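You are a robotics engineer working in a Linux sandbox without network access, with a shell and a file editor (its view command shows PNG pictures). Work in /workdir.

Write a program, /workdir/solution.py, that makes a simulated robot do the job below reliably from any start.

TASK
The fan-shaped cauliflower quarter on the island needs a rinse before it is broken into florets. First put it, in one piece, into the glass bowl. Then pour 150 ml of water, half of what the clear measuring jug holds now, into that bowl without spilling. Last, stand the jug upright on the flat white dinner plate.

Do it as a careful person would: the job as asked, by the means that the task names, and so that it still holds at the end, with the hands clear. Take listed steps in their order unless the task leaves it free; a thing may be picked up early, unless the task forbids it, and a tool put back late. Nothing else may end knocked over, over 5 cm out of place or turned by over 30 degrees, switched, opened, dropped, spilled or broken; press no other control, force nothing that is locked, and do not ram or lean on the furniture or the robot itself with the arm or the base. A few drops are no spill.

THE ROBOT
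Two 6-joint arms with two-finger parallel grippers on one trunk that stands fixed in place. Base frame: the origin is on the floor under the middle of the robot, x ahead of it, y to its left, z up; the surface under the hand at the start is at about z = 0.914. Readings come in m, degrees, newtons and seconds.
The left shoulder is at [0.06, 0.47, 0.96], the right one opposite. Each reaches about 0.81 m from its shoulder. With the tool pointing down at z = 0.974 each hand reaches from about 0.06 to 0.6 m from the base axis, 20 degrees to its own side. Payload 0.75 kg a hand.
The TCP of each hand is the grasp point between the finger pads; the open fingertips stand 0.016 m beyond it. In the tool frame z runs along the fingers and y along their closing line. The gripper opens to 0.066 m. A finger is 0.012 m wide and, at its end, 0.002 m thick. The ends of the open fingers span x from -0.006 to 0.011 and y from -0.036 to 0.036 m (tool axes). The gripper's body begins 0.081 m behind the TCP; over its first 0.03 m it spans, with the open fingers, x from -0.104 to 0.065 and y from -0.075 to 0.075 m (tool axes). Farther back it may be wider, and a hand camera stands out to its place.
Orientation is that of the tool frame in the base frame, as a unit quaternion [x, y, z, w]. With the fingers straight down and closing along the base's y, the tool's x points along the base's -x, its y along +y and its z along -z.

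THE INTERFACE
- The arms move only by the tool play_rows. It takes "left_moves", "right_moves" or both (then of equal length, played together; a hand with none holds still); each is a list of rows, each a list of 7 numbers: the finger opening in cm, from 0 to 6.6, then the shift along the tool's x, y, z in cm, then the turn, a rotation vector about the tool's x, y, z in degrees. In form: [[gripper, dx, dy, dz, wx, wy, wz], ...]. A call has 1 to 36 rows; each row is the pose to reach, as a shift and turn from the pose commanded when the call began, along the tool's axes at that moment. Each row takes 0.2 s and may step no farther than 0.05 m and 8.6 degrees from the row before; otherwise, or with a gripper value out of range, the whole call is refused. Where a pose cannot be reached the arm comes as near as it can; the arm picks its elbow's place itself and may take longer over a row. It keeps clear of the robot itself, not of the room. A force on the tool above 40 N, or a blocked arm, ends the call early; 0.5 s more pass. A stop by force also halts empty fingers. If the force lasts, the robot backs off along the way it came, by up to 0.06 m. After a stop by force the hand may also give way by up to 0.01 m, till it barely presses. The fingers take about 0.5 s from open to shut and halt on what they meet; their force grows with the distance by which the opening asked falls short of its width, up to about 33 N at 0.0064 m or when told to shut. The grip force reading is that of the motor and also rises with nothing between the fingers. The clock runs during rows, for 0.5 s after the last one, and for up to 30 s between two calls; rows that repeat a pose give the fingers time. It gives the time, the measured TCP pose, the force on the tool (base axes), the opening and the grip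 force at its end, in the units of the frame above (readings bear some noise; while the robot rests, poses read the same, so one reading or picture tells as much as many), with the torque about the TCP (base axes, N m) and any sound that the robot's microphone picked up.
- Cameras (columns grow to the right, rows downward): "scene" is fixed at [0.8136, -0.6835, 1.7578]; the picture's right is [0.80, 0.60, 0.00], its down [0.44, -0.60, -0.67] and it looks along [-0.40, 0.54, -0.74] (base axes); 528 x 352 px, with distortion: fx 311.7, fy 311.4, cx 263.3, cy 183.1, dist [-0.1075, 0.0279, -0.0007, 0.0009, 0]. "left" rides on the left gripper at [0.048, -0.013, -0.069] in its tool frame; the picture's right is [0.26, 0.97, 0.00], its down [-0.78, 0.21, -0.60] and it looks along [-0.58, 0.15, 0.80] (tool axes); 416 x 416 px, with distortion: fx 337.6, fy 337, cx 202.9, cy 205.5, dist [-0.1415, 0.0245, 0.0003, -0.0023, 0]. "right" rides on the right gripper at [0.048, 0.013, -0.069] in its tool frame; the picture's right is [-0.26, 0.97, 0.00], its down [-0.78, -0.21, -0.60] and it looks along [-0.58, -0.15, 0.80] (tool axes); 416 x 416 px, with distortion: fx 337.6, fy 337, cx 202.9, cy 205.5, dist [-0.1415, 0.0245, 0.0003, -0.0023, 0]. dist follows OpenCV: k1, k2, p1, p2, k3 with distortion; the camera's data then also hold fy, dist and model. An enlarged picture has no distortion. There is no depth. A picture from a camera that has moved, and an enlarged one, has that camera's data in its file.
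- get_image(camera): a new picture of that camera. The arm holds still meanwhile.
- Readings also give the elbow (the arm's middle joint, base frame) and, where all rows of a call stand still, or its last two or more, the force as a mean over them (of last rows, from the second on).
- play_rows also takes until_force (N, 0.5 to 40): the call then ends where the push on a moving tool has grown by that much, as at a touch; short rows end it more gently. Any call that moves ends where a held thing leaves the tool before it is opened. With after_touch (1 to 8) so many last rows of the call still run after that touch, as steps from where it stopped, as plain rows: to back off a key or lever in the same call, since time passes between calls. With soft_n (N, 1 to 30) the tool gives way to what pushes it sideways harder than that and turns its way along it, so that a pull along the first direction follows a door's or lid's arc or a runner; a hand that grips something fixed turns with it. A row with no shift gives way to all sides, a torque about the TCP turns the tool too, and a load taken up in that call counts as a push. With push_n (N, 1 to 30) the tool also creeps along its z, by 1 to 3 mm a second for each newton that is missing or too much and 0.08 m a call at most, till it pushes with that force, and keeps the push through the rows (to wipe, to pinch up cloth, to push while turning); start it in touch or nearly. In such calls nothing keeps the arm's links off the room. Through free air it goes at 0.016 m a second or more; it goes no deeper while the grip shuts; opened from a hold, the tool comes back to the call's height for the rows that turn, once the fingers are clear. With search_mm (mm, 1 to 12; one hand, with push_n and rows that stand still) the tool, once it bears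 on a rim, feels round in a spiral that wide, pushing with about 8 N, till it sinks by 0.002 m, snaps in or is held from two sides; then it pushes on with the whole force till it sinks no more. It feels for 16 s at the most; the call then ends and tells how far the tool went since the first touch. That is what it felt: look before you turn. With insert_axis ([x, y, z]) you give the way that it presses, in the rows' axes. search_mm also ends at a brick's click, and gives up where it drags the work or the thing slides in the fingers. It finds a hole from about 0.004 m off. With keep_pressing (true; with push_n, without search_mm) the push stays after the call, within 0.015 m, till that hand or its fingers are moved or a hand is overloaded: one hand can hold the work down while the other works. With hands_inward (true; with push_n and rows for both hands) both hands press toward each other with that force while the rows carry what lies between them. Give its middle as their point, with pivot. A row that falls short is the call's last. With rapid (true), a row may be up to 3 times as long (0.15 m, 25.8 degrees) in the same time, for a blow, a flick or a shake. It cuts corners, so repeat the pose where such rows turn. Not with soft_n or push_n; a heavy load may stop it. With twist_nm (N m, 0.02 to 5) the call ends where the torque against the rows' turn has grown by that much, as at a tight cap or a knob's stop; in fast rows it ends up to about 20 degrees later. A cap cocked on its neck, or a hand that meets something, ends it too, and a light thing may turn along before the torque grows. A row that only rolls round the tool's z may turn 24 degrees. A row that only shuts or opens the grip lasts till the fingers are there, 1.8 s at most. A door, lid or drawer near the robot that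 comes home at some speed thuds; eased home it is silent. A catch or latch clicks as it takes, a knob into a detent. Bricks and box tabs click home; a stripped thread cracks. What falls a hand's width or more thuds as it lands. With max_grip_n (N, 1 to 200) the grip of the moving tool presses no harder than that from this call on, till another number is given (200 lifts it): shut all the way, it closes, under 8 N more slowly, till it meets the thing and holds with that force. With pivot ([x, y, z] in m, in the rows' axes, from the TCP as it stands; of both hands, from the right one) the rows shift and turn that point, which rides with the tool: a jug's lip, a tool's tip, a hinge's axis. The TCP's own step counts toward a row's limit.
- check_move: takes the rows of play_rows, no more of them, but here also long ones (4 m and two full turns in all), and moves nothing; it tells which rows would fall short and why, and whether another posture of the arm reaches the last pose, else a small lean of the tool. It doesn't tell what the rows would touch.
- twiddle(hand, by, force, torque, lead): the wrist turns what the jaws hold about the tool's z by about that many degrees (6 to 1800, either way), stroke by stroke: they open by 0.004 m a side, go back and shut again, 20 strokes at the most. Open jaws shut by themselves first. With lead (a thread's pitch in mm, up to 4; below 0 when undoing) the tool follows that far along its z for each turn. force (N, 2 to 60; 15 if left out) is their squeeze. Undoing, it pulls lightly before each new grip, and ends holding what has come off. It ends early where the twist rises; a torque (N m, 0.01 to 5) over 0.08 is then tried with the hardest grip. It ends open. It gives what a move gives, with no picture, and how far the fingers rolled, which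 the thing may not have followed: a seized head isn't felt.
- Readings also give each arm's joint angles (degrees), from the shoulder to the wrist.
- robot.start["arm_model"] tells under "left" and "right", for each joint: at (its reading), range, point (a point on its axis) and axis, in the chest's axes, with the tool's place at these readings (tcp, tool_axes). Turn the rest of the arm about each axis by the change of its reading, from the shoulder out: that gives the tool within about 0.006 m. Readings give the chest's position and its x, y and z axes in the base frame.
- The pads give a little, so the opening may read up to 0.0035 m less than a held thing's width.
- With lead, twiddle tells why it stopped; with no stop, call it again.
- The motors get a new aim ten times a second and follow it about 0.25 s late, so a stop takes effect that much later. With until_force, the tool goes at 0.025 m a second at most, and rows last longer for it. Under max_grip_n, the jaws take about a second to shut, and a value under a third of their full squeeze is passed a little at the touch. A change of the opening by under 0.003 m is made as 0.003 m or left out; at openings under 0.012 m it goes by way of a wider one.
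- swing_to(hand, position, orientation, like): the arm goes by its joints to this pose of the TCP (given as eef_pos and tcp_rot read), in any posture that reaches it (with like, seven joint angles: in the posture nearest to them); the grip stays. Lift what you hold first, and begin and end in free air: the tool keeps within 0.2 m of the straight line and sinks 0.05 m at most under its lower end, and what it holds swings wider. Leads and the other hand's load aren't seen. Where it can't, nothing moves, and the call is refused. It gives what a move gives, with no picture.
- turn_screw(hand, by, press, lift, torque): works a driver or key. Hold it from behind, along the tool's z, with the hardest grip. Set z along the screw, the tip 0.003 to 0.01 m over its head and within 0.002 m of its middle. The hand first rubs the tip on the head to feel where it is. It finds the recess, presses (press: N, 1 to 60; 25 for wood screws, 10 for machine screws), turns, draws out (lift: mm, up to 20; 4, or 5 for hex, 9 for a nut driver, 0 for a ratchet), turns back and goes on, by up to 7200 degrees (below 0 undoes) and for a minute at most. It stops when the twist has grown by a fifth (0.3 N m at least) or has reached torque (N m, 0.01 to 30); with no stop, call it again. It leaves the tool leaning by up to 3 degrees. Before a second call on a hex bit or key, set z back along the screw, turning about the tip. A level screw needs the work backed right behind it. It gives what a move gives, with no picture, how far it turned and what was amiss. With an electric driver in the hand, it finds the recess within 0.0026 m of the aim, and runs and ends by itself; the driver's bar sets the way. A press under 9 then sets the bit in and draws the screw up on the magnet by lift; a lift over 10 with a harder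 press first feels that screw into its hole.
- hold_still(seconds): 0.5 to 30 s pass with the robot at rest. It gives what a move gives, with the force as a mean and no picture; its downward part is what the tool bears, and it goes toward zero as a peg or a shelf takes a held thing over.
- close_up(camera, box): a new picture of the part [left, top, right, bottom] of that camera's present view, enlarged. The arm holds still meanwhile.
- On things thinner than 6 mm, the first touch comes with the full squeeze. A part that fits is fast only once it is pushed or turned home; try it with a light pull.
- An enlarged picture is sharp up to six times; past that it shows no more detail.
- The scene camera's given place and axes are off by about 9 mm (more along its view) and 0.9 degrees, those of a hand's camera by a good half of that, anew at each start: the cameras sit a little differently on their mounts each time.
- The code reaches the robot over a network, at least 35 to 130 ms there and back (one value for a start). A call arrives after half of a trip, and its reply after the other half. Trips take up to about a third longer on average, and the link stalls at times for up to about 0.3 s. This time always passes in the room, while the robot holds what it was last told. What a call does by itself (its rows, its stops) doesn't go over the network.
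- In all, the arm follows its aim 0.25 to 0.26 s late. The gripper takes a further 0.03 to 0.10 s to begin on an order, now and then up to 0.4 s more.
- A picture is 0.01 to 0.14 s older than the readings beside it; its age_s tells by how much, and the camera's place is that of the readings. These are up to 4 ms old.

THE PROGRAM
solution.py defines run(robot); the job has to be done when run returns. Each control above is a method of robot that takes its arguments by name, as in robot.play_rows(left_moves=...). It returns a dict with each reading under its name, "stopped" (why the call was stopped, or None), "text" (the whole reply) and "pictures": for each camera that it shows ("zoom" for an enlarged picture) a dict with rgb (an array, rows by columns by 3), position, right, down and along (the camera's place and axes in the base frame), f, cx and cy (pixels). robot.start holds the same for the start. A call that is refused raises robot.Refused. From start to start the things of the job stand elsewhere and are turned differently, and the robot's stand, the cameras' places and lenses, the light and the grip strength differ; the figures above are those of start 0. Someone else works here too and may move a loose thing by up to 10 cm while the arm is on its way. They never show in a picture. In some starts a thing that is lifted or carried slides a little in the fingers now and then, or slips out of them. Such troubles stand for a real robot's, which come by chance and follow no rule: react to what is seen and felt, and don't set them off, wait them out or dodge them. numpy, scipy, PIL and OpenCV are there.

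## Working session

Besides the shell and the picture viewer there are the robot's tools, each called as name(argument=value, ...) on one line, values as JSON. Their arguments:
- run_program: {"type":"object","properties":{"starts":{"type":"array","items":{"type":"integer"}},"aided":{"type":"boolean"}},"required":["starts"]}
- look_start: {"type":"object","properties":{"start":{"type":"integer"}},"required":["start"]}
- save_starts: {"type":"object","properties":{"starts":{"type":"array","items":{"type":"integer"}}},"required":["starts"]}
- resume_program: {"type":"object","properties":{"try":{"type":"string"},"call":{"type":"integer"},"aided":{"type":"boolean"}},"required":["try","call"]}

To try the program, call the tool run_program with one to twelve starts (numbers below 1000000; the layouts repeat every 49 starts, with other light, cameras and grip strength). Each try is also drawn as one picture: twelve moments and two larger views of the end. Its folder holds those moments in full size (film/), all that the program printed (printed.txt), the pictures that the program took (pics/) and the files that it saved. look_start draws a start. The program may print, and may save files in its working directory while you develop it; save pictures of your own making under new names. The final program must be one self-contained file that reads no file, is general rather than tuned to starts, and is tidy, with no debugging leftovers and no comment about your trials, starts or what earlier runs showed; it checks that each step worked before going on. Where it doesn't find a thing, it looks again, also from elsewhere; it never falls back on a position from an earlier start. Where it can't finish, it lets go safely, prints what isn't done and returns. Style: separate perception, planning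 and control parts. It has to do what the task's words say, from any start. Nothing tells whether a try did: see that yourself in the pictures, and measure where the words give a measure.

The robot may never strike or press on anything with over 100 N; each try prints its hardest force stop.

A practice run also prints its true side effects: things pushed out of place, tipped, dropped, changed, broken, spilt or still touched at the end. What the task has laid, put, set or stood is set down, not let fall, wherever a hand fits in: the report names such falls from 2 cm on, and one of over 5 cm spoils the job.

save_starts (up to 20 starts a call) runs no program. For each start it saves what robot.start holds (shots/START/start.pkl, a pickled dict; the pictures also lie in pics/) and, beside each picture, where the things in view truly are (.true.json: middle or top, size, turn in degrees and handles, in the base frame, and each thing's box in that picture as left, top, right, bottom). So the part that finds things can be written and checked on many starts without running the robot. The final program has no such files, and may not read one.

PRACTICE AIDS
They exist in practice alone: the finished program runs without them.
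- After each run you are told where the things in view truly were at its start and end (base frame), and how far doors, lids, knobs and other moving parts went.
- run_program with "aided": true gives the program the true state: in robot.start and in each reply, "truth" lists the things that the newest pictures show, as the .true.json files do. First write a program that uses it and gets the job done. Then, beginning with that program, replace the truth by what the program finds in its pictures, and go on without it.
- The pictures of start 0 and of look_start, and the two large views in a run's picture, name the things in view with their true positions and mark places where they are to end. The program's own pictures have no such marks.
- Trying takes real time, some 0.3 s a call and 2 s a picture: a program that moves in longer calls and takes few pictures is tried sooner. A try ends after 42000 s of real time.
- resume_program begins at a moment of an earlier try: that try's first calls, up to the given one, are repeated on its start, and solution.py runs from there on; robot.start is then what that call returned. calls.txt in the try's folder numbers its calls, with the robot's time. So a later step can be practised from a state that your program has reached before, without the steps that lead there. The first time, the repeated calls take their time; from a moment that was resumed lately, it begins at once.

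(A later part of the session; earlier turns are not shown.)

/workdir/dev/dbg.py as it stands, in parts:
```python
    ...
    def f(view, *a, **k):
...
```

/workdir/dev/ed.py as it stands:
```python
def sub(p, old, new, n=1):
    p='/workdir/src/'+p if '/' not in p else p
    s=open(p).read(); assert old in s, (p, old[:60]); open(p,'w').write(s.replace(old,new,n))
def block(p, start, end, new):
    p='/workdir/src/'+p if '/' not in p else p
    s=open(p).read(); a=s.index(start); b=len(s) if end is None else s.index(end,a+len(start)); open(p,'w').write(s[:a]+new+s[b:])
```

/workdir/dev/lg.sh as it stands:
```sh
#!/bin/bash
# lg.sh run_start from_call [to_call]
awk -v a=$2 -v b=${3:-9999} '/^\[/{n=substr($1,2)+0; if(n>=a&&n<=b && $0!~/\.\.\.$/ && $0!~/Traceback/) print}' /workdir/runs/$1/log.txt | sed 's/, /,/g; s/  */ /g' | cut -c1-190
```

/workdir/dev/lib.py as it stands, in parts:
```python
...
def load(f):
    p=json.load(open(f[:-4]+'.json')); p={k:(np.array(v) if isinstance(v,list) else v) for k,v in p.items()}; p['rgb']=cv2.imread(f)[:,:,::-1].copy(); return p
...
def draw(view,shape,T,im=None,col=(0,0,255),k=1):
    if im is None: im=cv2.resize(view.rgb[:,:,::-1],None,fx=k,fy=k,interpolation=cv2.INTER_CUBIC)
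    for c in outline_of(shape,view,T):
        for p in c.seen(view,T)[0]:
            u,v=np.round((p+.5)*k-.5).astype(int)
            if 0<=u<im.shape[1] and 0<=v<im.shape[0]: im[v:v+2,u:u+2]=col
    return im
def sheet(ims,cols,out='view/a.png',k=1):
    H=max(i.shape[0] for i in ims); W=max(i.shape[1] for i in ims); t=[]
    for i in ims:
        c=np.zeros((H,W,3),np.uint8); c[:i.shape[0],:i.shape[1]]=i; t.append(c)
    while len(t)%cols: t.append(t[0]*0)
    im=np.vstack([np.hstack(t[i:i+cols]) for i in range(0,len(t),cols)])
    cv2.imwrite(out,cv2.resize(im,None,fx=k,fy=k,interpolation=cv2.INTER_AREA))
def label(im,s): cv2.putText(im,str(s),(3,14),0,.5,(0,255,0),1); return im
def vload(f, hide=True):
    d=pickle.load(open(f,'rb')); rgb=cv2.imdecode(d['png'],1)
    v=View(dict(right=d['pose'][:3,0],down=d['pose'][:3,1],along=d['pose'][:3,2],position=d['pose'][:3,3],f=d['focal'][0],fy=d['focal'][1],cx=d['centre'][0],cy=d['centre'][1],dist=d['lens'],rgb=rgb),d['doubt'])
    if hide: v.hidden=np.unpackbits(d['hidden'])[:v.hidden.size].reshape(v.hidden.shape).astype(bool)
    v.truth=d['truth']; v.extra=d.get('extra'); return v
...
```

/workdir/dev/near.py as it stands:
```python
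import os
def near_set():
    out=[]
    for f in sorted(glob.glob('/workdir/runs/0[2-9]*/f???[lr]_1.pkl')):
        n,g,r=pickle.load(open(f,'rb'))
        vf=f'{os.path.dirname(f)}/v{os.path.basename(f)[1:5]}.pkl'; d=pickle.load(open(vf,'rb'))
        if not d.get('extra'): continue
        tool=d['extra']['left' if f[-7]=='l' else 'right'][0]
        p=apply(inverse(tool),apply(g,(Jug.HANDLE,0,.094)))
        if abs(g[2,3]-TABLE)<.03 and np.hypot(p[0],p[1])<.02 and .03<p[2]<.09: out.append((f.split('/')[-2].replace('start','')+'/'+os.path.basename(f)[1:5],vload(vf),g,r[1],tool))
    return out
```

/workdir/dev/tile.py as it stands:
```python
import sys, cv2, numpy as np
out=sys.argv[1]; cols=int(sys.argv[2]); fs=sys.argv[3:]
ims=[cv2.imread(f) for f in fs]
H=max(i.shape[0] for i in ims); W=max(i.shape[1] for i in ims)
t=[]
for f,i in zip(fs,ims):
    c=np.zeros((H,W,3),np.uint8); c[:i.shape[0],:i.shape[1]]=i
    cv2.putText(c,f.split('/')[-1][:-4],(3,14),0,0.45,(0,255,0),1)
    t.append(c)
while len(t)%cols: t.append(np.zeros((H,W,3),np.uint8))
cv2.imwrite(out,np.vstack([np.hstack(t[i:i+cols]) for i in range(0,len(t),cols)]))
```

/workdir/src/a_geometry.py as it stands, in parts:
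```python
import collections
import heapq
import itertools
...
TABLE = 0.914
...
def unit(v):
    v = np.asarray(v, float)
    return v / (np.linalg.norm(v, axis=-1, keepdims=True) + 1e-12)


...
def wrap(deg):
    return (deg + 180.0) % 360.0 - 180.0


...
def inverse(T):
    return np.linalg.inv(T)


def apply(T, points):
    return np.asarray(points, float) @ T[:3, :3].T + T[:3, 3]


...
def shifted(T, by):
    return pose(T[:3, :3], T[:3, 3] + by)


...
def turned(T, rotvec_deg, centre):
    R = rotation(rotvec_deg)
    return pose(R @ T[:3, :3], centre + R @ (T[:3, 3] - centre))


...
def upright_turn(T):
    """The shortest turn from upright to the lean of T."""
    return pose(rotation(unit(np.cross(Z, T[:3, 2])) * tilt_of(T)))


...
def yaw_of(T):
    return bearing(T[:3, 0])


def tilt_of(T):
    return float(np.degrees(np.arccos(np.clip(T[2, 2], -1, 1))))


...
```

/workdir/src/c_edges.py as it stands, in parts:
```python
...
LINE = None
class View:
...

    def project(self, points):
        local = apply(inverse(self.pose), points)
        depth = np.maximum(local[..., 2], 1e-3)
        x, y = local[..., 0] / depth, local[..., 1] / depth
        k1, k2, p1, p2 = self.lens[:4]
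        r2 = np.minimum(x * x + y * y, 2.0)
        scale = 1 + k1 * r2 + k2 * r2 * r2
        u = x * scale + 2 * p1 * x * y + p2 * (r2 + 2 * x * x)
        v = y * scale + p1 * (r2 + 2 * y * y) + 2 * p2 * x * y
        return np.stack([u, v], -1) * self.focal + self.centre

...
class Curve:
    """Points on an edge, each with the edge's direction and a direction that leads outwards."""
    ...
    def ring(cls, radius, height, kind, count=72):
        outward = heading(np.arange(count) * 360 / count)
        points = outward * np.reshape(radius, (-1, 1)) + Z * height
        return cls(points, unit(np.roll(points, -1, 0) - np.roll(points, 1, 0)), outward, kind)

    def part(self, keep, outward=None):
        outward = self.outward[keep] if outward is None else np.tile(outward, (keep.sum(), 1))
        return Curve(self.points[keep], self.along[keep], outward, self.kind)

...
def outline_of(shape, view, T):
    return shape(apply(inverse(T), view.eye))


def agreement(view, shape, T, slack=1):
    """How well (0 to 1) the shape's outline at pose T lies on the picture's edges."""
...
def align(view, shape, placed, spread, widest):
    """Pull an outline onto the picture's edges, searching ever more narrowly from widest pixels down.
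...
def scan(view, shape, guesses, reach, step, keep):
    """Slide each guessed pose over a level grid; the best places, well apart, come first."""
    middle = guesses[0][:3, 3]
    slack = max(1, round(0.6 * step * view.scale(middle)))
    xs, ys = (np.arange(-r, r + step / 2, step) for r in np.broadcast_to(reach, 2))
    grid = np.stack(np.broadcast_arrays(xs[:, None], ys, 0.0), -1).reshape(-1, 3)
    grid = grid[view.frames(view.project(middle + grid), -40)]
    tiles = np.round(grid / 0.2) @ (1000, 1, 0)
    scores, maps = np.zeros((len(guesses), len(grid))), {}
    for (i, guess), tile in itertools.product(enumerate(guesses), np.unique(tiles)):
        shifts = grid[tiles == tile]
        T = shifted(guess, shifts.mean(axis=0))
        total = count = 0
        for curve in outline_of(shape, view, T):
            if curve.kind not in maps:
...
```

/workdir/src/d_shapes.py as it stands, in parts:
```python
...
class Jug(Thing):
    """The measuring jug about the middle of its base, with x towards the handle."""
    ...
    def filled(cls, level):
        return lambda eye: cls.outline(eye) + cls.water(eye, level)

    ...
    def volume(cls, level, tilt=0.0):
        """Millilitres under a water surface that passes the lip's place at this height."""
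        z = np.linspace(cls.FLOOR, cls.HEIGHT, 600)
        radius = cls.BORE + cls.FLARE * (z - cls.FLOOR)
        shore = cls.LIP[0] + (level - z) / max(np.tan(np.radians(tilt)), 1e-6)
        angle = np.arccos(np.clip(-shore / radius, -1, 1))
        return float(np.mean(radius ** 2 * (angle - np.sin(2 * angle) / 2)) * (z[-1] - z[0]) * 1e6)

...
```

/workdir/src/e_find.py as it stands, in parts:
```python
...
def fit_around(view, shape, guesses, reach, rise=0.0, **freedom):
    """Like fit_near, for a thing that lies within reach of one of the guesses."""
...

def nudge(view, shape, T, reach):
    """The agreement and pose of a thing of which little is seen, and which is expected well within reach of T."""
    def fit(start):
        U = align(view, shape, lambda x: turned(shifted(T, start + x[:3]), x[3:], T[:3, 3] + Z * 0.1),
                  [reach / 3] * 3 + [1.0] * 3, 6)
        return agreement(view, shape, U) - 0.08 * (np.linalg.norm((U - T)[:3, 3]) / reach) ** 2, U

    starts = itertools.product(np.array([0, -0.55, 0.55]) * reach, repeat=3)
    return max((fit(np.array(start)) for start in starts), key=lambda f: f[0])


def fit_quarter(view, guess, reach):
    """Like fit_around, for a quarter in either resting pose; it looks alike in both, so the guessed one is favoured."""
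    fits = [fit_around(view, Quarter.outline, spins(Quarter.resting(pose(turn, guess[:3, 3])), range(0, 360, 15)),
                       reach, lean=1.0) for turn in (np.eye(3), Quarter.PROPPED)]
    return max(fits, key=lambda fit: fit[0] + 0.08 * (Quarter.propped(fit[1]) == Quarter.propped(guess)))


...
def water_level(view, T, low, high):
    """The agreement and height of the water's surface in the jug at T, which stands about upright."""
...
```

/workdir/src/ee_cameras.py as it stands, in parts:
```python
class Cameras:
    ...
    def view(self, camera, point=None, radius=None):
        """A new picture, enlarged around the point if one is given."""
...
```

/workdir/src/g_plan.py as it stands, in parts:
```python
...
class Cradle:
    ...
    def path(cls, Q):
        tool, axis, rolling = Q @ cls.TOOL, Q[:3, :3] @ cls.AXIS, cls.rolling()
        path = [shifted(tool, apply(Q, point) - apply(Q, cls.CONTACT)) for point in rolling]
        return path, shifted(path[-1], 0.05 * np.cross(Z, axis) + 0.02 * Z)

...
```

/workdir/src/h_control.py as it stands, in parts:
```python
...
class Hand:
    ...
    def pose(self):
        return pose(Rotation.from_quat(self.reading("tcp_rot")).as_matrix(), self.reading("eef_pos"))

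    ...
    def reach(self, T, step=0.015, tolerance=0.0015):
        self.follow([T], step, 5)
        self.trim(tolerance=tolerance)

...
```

View /workdir/view/a.png

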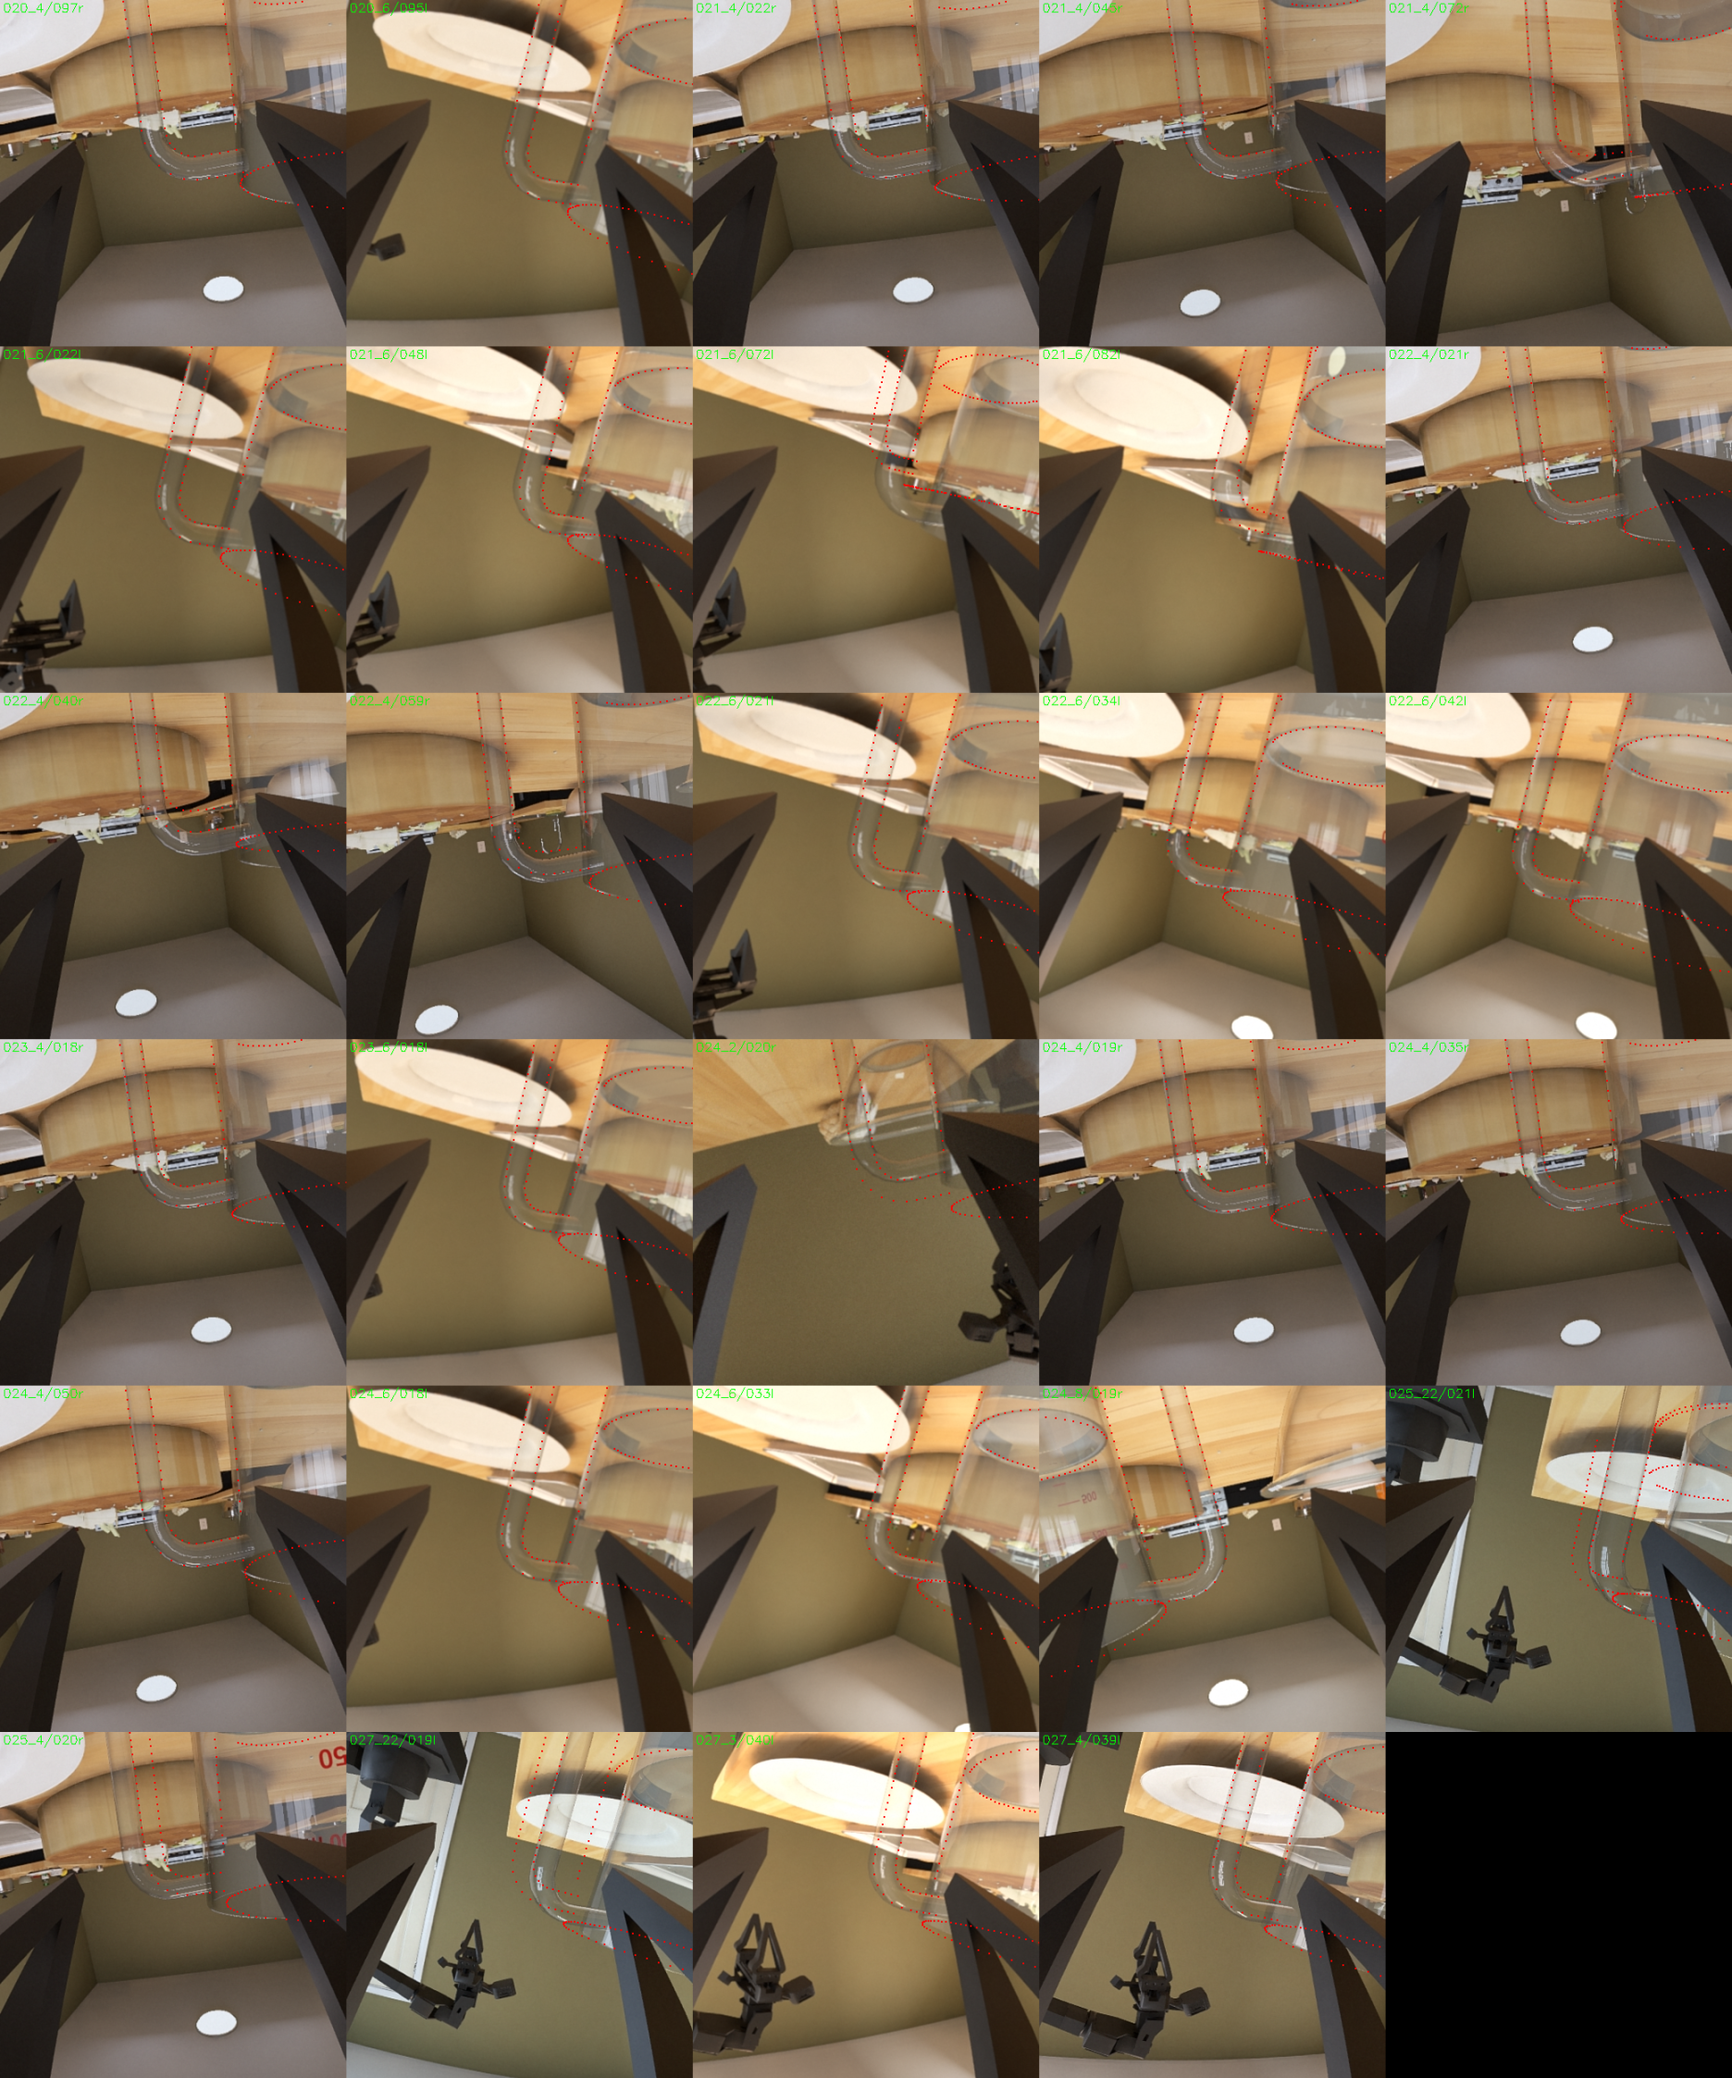

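```bash
cd /workdir; cat > /tmp/e.py <<'EOF'
exec(open('/workdir/dev/ed.py').read())
sub('c_edges.py', '''    def project(self, points):''', '''    def halved(self):
        """The same view at half the resolution, in which soft edges are sharper."""
        half = copy.copy(self)
        half.rgb = cv2.resize(self.rgb, None, fx=0.5, fy=0.5, interpolation=cv2.INTER_AREA)
        half.focal, half.centre, half.size = self.focal / 2, self.centre / 2 - 0.25, self.size // 2
        half.log, half.hidden, half.edges = np.log(half.rgb.astype(np.float32) + 15), self.hidden[::2, ::2], {}
        return half

    def project(self, points):''')
sub('a_geometry.py', 'import heapq', 'import copy\nimport heapq')
block('e_find.py', 'def nudge(', 'def fit_quarter(', '''def nudge(view, shape, T, point, reach):
    """The agreement and pose of a thing near the camera, whose turn is known and whose point is within reach."""
    def fit(start):
        U = align(view, shape, lambda x: turned(shifted(start, x[:3]), x[3:], apply(start, point) + x[:3]),
                  [0.006] * 3 + [1.5] * 3, 4)
        return agreement(view, shape, U), U

    heights = np.arange(-0.6, 0.61, 0.2) * reach
    found = scan(view, shape, [shifted(T, Z * h) for h in heights], reach, 0.002, 12)
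    return max((fit(U) for _, U in found),
               key=lambda f: f[0] - 0.04 * (np.linalg.norm(apply(f[1], point) - apply(T, point)) / reach) ** 2)


''')
EOF
python3 /tmp/e.py; cat > /tmp/a.py <<'EOF'
exec(open('/workdir/dev/lib.py').read()); exec(open('/workdir/dev/near.py').read())
import time
S=near_set(); sh=Jug.filled(.041); P=np.array([Jug.HANDLE,0,.094]); ims=[]
for n,v,g,r,t in S:
    t0=time.time(); s,U=nudge(v.halved(),sh,g,P,.025)
    print(n,f'{s:.2f}',(apply(inverse(t),apply(U,P))-apply(inverse(t),apply(g,P))).round(3)*1000,(apply(inverse(t),apply(U,P))-apply(inverse(t),apply(r,P))).round(3)*1000,f'{time.time()-t0:.1f}s')
    ims.append(label(draw(v,sh,U),n))
sheet(ims,6,k=.75)
EOF
python3 /tmp/a.py
```

```text
Traceback (most recent call last):
  File "/tmp/a.py", line 5, in <module>
    t0=time.time(); s,U=nudge(v.halved(),sh,g,P,.025)
                        ~~~~~^^^^^^^^^^^^^^^^^^^^^^^^
  File "/workdir/src/e_find.py", line 45, in nudge
    return max((fit(U) for _, U in found),
ValueError: max() iterable argument is empty
```

View /workdir/view/a.png

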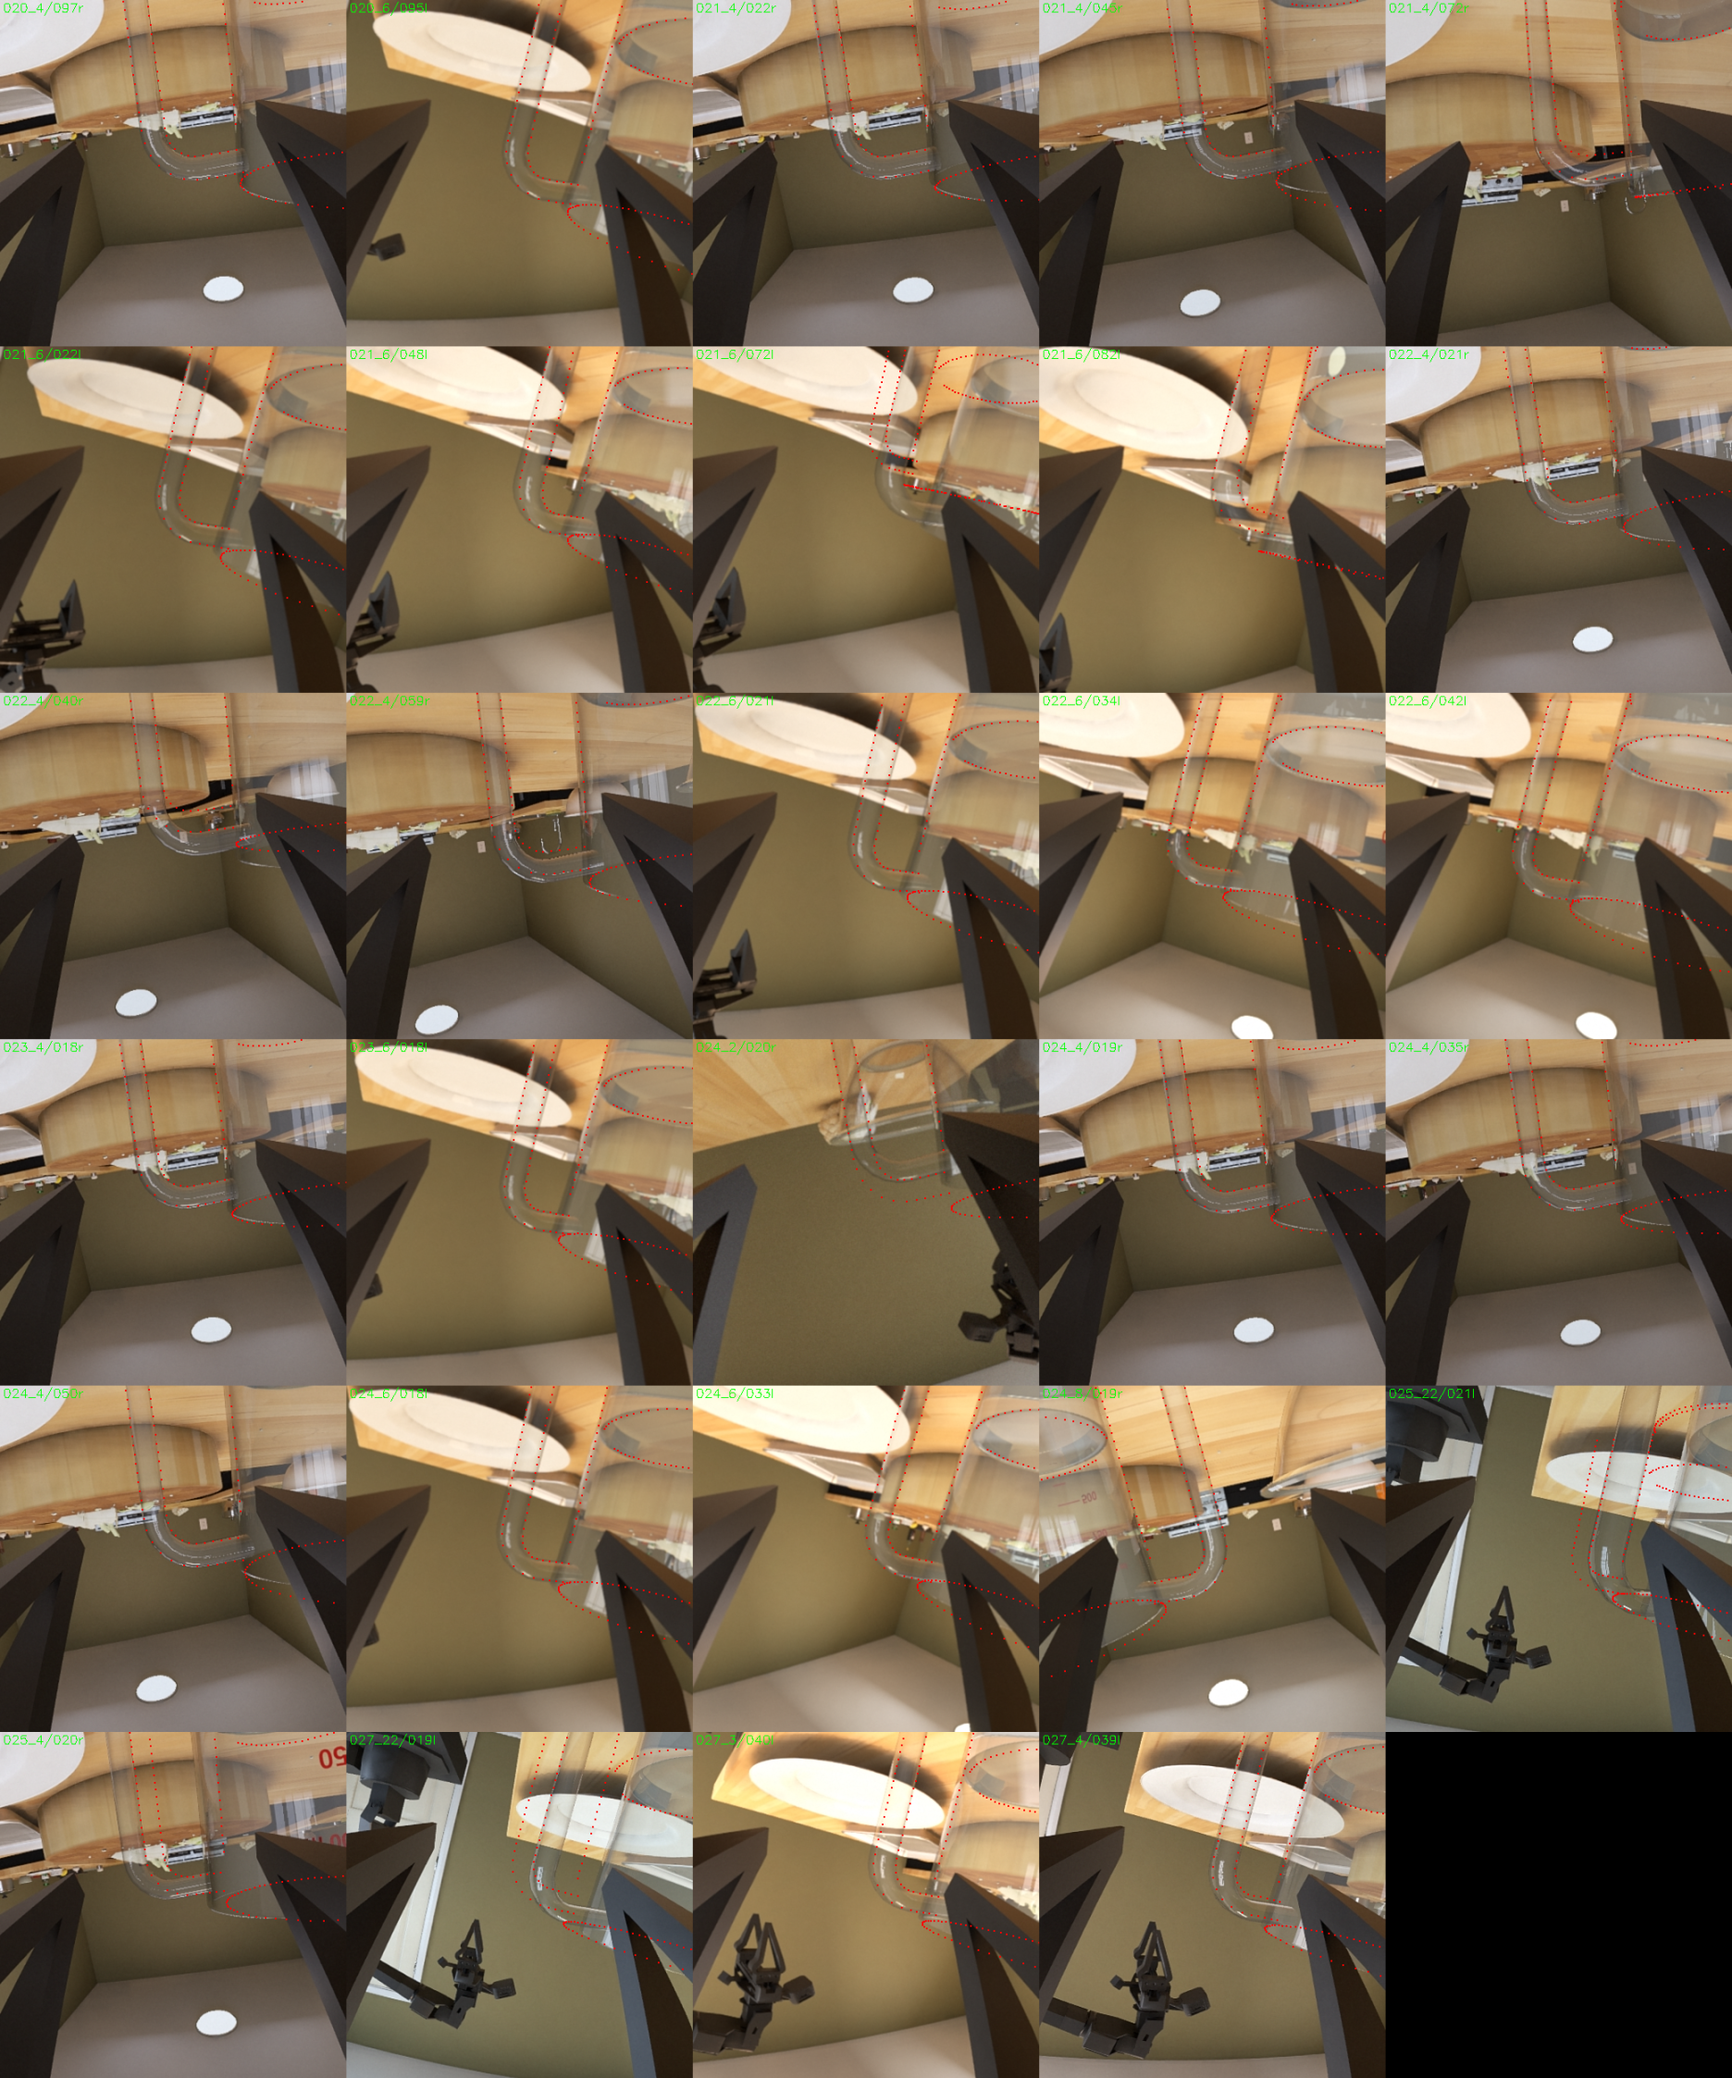

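```bash
cd /workdir; cat > /tmp/e.py <<'EOF'
exec(open('/workdir/dev/ed.py').read())
sub('c_edges.py', '''    middle = guesses[0][:3, 3]
    slack''', '''    middle = apply(guesses[0], np.vstack([c.points for c in outline_of(shape, view, guesses[0])]).mean(axis=0))
    slack''')
sub('c_edges.py', "view.project(middle + grid), -40)]", "view.project(middle + grid), -0.3 * view.size[1])]")
EOF
python3 /tmp/e.py; sed -i 's/sheet(ims,6,k=.75)/sheet(ims,6,k=.6)/' /tmp/a.py; python3 /tmp/a.py
```

```text
020_4/097r 0.46 [ 0. -8.  2.] [-6. -2. 10.] 0.4s
020_6/095l 0.46 [-8.  5.  4.] [-2.  0.  3.] 0.4s
021_4/022r 0.47 [ -3. -10.   5.] [-0.  0.  0.] 0.4s
021_4/045r 0.48 [-2. -7.  1.] [-2. -1.  3.] 0.4s
021_4/072r 0.55 [-5. -5.  0.] [-6. -1.  4.] 0.4s
021_6/022l 0.47 [-9.  5.  6.] [-1. -0.  2.] 0.4s
021_6/048l 0.42 [-4. 10.  9.] [ 0. -1.  3.] 0.4s
021_6/072l 0.41 [ 3. 14. -2.] [ 12.  -1. -79.] 0.4s
021_6/082l 0.53 [ 0. 11.  7.] [0. 1. 0.] 0.4s
022_4/021r 0.50 [-1. -9.  3.] [-2. -0.  3.] 0.4s
022_4/040r 0.44 [-3. -7.  1.] [-10.  -1.  -6.] 0.4s
022_4/059r 0.47 [-6. -5. -1.] [-8. -0.  4.] 0.4s
022_6/021l 0.46 [-8.  5.  7.] [-0. -0.  2.] 0.4s
022_6/034l 0.55 [-24.  -9.   9.] [-3.  0.  4.] 0.4s
022_6/042l 0.53 [-22. -10.   7.] [-3.  0.  3.] 0.4s
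023_4/018r 0.47 [-2. -9.  5.] [-1. -0.  1.] 0.4s
023_6/018l 0.49 [-8.  4.  7.] [ 1. -0. -1.] 0.4s
024_2/020r 0.36 [ 3.  1. 19.] [7. 0. 8.] 0.4s
024_4/019r 0.47 [ -1. -10.   5.] [ 1.  0. -3.] 0.4s
024_4/035r 0.44 [-3. -8.  5.] [-3.  0.  3.] 0.4s
024_4/050r 0.46 [-2. -7.  0.] [-5. -1.  6.] 0.4s
024_6/018l 0.47 [-8.  3.  7.] [-0.  0.  1.] 0.4s
024_6/033l 0.54 [-8. 12.  7.] [-4.  2.  7.] 0.4s
024_8/019r 0.53 [-8. -5.  7.] [ 0. -0. -0.] 0.4s
025_22/021l 0.34 [ -6.  12. -12.] [ 36. -16. -40.] 0.4s
025_4/020r 0.49 [ -6. -21.  15.] [  1. -11.  -1.] 0.4s
027_22/019l 0.53 [-9. 18. -9.] [-4. 12. -4.] 0.4s
027_3/040l 0.46 [ 0. 15. -4.] [ 2. -2. -3.] 0.4s
027_4/039l 0.48 [-6. 11. -5.] [-3.  2.  0.] 0.4s
```

View /workdir/view/a.png

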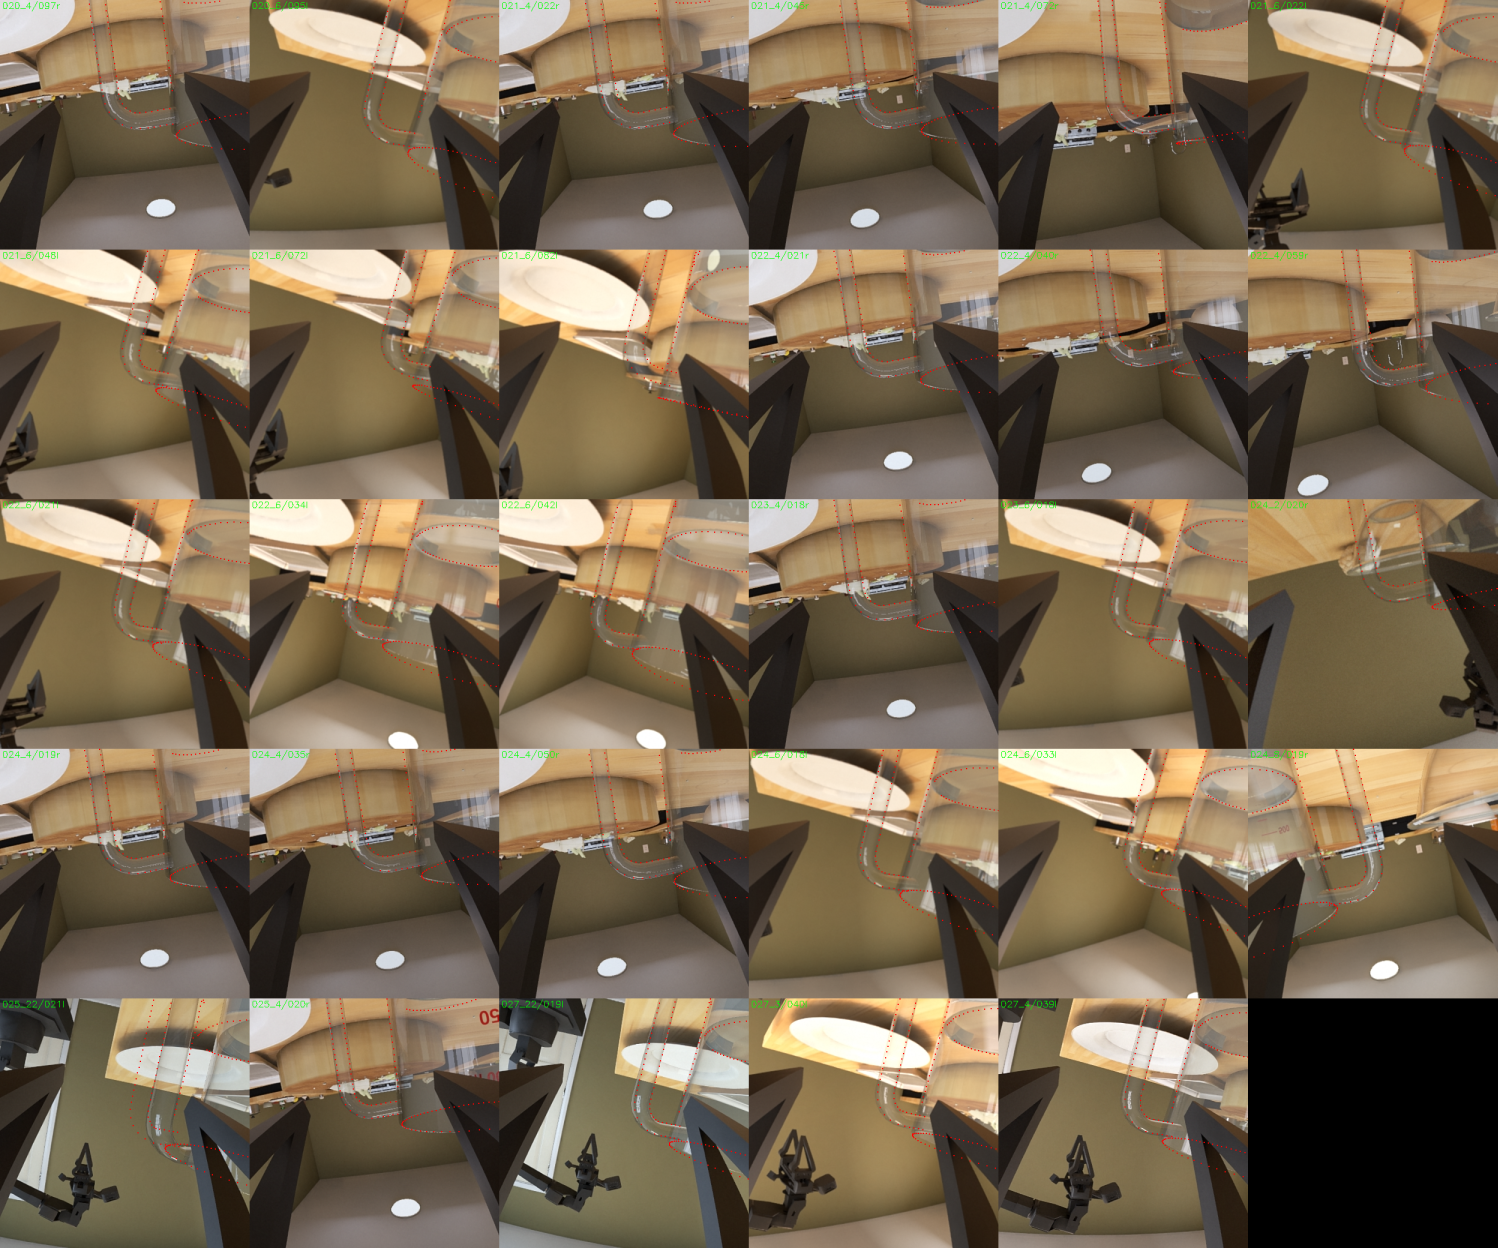

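```bash
cd /workdir; python3 dev/tile.py view/a.png 4 runs/027_start3/o{064r,095r,123r,152r}.jpg runs/027_start22/o{040r,073r}.jpg runs/027_start3/o{066s,125s}.jpg; dev/lg.sh 027_start3 12 | grep  'level.*s ' | cut -c1-150
```

```text
[60] level 060s 0.48 4.0 mm 12 ml
[66] level 066s 0.28 18.1 mm 120 ml
[80] level 080s 0.32 22.9 mm 159 ml
[97] level 097s 0.25 16.9 mm 111 ml
[112] level 112s 0.27 12.2 mm 75 ml
[125] level 125s 0.26 10.4 mm 62 ml
[142] level 142s 0.28 10.5 mm 62 ml
[154] level 154s 0.45 12.8 mm 80 ml
[173] level 173s 0.21 14.3 mm 91 ml
[177] line_up SETBACK the water's level is not to be seen
[177] step SETBACK the water's level is not to be seen
[177] <run_path>.Setback: the water's level is not to be seen
```

View /workdir/view/a.png

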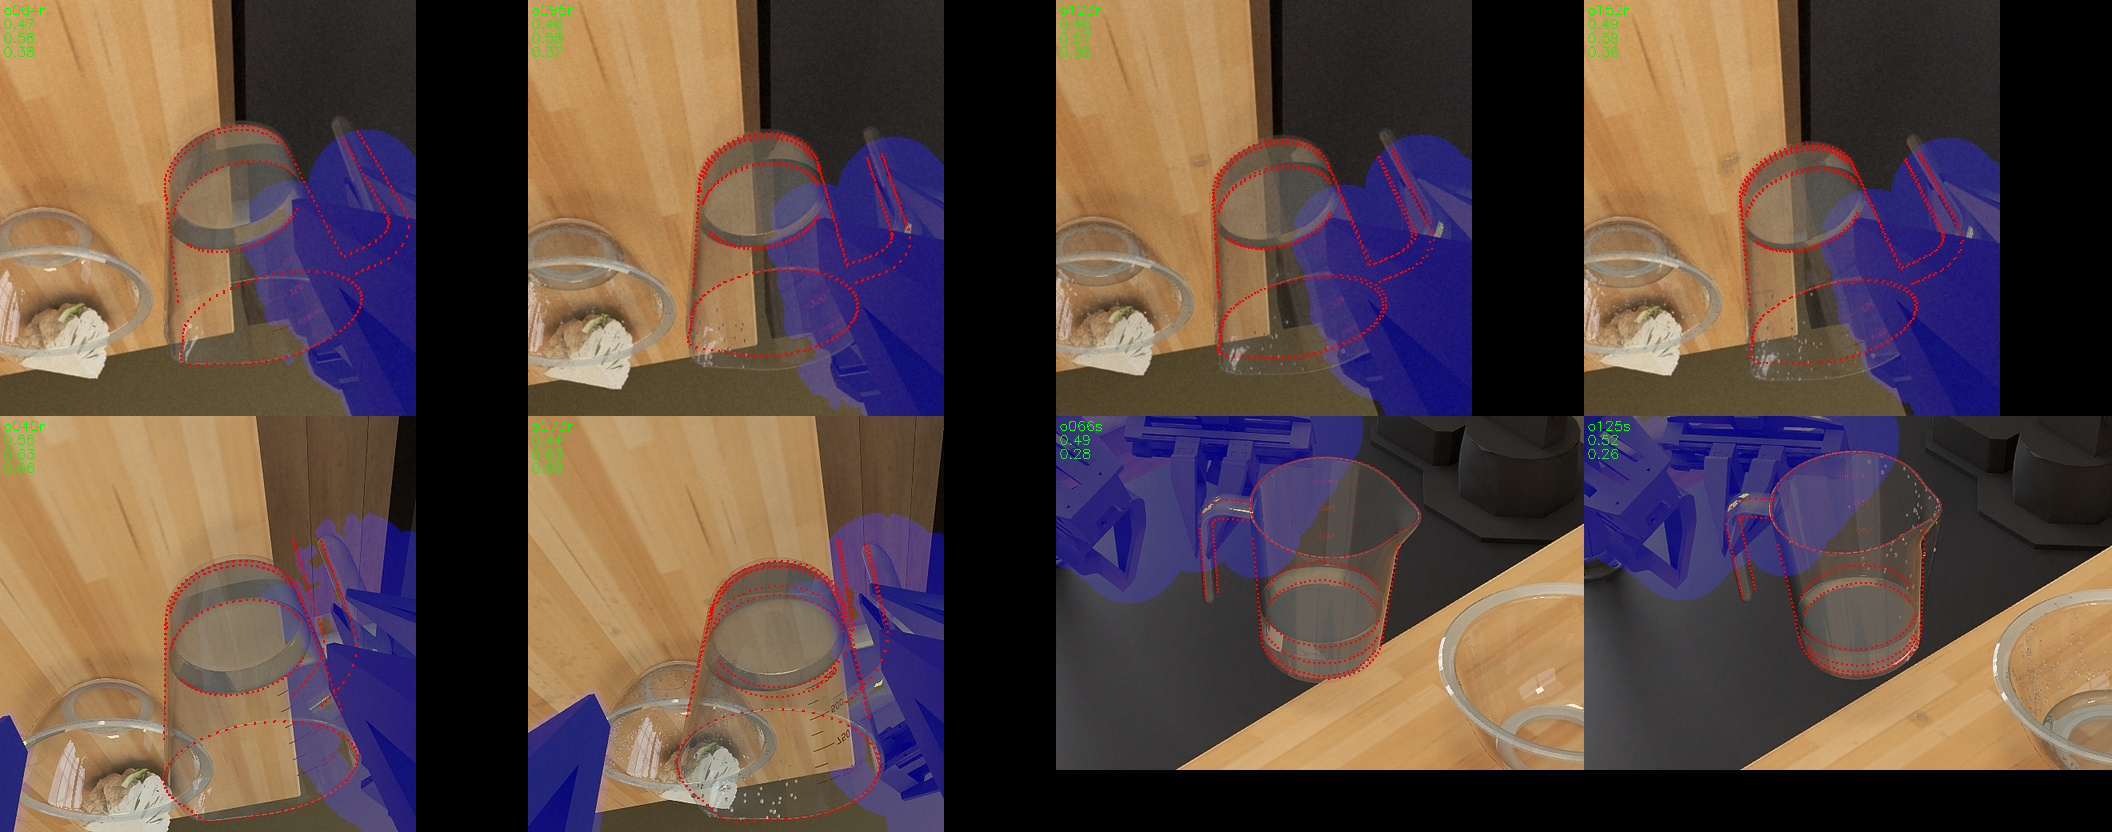

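```bash
cd /workdir
cat > /tmp/a.py <<'EOF'
exec(open('/workdir/dev/lib.py').read())
import os
def water(eye, level, kind):
    top = Curve.ring(Jug.BORE + Jug.FLARE * (level - Jug.FLOOR), level, kind)
    near = top.outward @ unit(eye * (1, 1, 0))
    return [top.part(np.abs(near) > 0.35, Z), Curve.ring(Jug.BORE, Jug.FLOOR, kind).part(np.abs(near) > 0.35, -Z)]
ims=[]
for run in ('027_start3','027_start22'):
  for f in sorted(glob.glob(f'runs/{run}/f???s_1.pkl')):
    n,g,r=pickle.load(open(f,'rb')); tag=os.path.basename(f)[1:5]
    v=vload(f'runs/{run}/v{tag}.pkl')
    if g[2,3]<TABLE+.02 and tilt_of(g)<1 or tilt_of(g)>30: continue
    t=[x for x in v.truth if 'jug' in x['name']][0]; b=[x for x in v.truth if 'bowl' in x['name']][0]
    B=pickle.load(open(f'runs/{run}/f{int(tag[:3])-1:03d}s_1.pkl','rb')); base=B[2][1]; known=B[1]
    v.pose = pose(place=known[:3, 3]) @ inverse(upright_turn(base)) @ pose(place=-base[:3, 3]) @ v.pose; v.doubt=(0,.3)
    s,T=fit_around(v,Jug.outline,[g],.04,rise=.012,lean=6,spin=6)
    Jug.water=classmethod(lambda c,e,l: water(e,l,LINE))
    sc,lv=water_level(v,T,.008,.05)
    err=apply(T,(.012,0,.072))-known[:3,3]*(1,1,0)-t['centre']+np.multiply(b['centre'],(1,1,0))
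    print(run,tag,f'{s:.2f}',(err*1000).round(),f"yaw {wrap(yaw_of(T)-t['yaw']):.0f} tilt {tilt_of(T):.1f}/{t['tilt']} level {sc:.2f} {lv*1000:.1f} {Jug.volume(lv):.0f}")
    if tag in('066s','125s','173s','042s','061s','075s'): ims.append(label(draw(v,Jug.filled(lv),T,k=1.3)[:,150:600],tag))
sheet(ims,3)
EOF
python3 /tmp/a.py
```

```text
Traceback (most recent call last):
  File "/tmp/a.py", line 14, in <module>
    B=pickle.load(open(f'runs/{run}/f{int(tag[:3])-1:03d}s_1.pkl','rb')); base=B[2][1]; known=B[1]
                  ~~~~^^^^^^^^^^^^^^^^^^^^^^^^^^^^^^^^^^^^^^^^^^^^^^^^^
FileNotFoundError: [Errno 2] No such file or directory: 'runs/027_start3/f005s_1.pkl'
```

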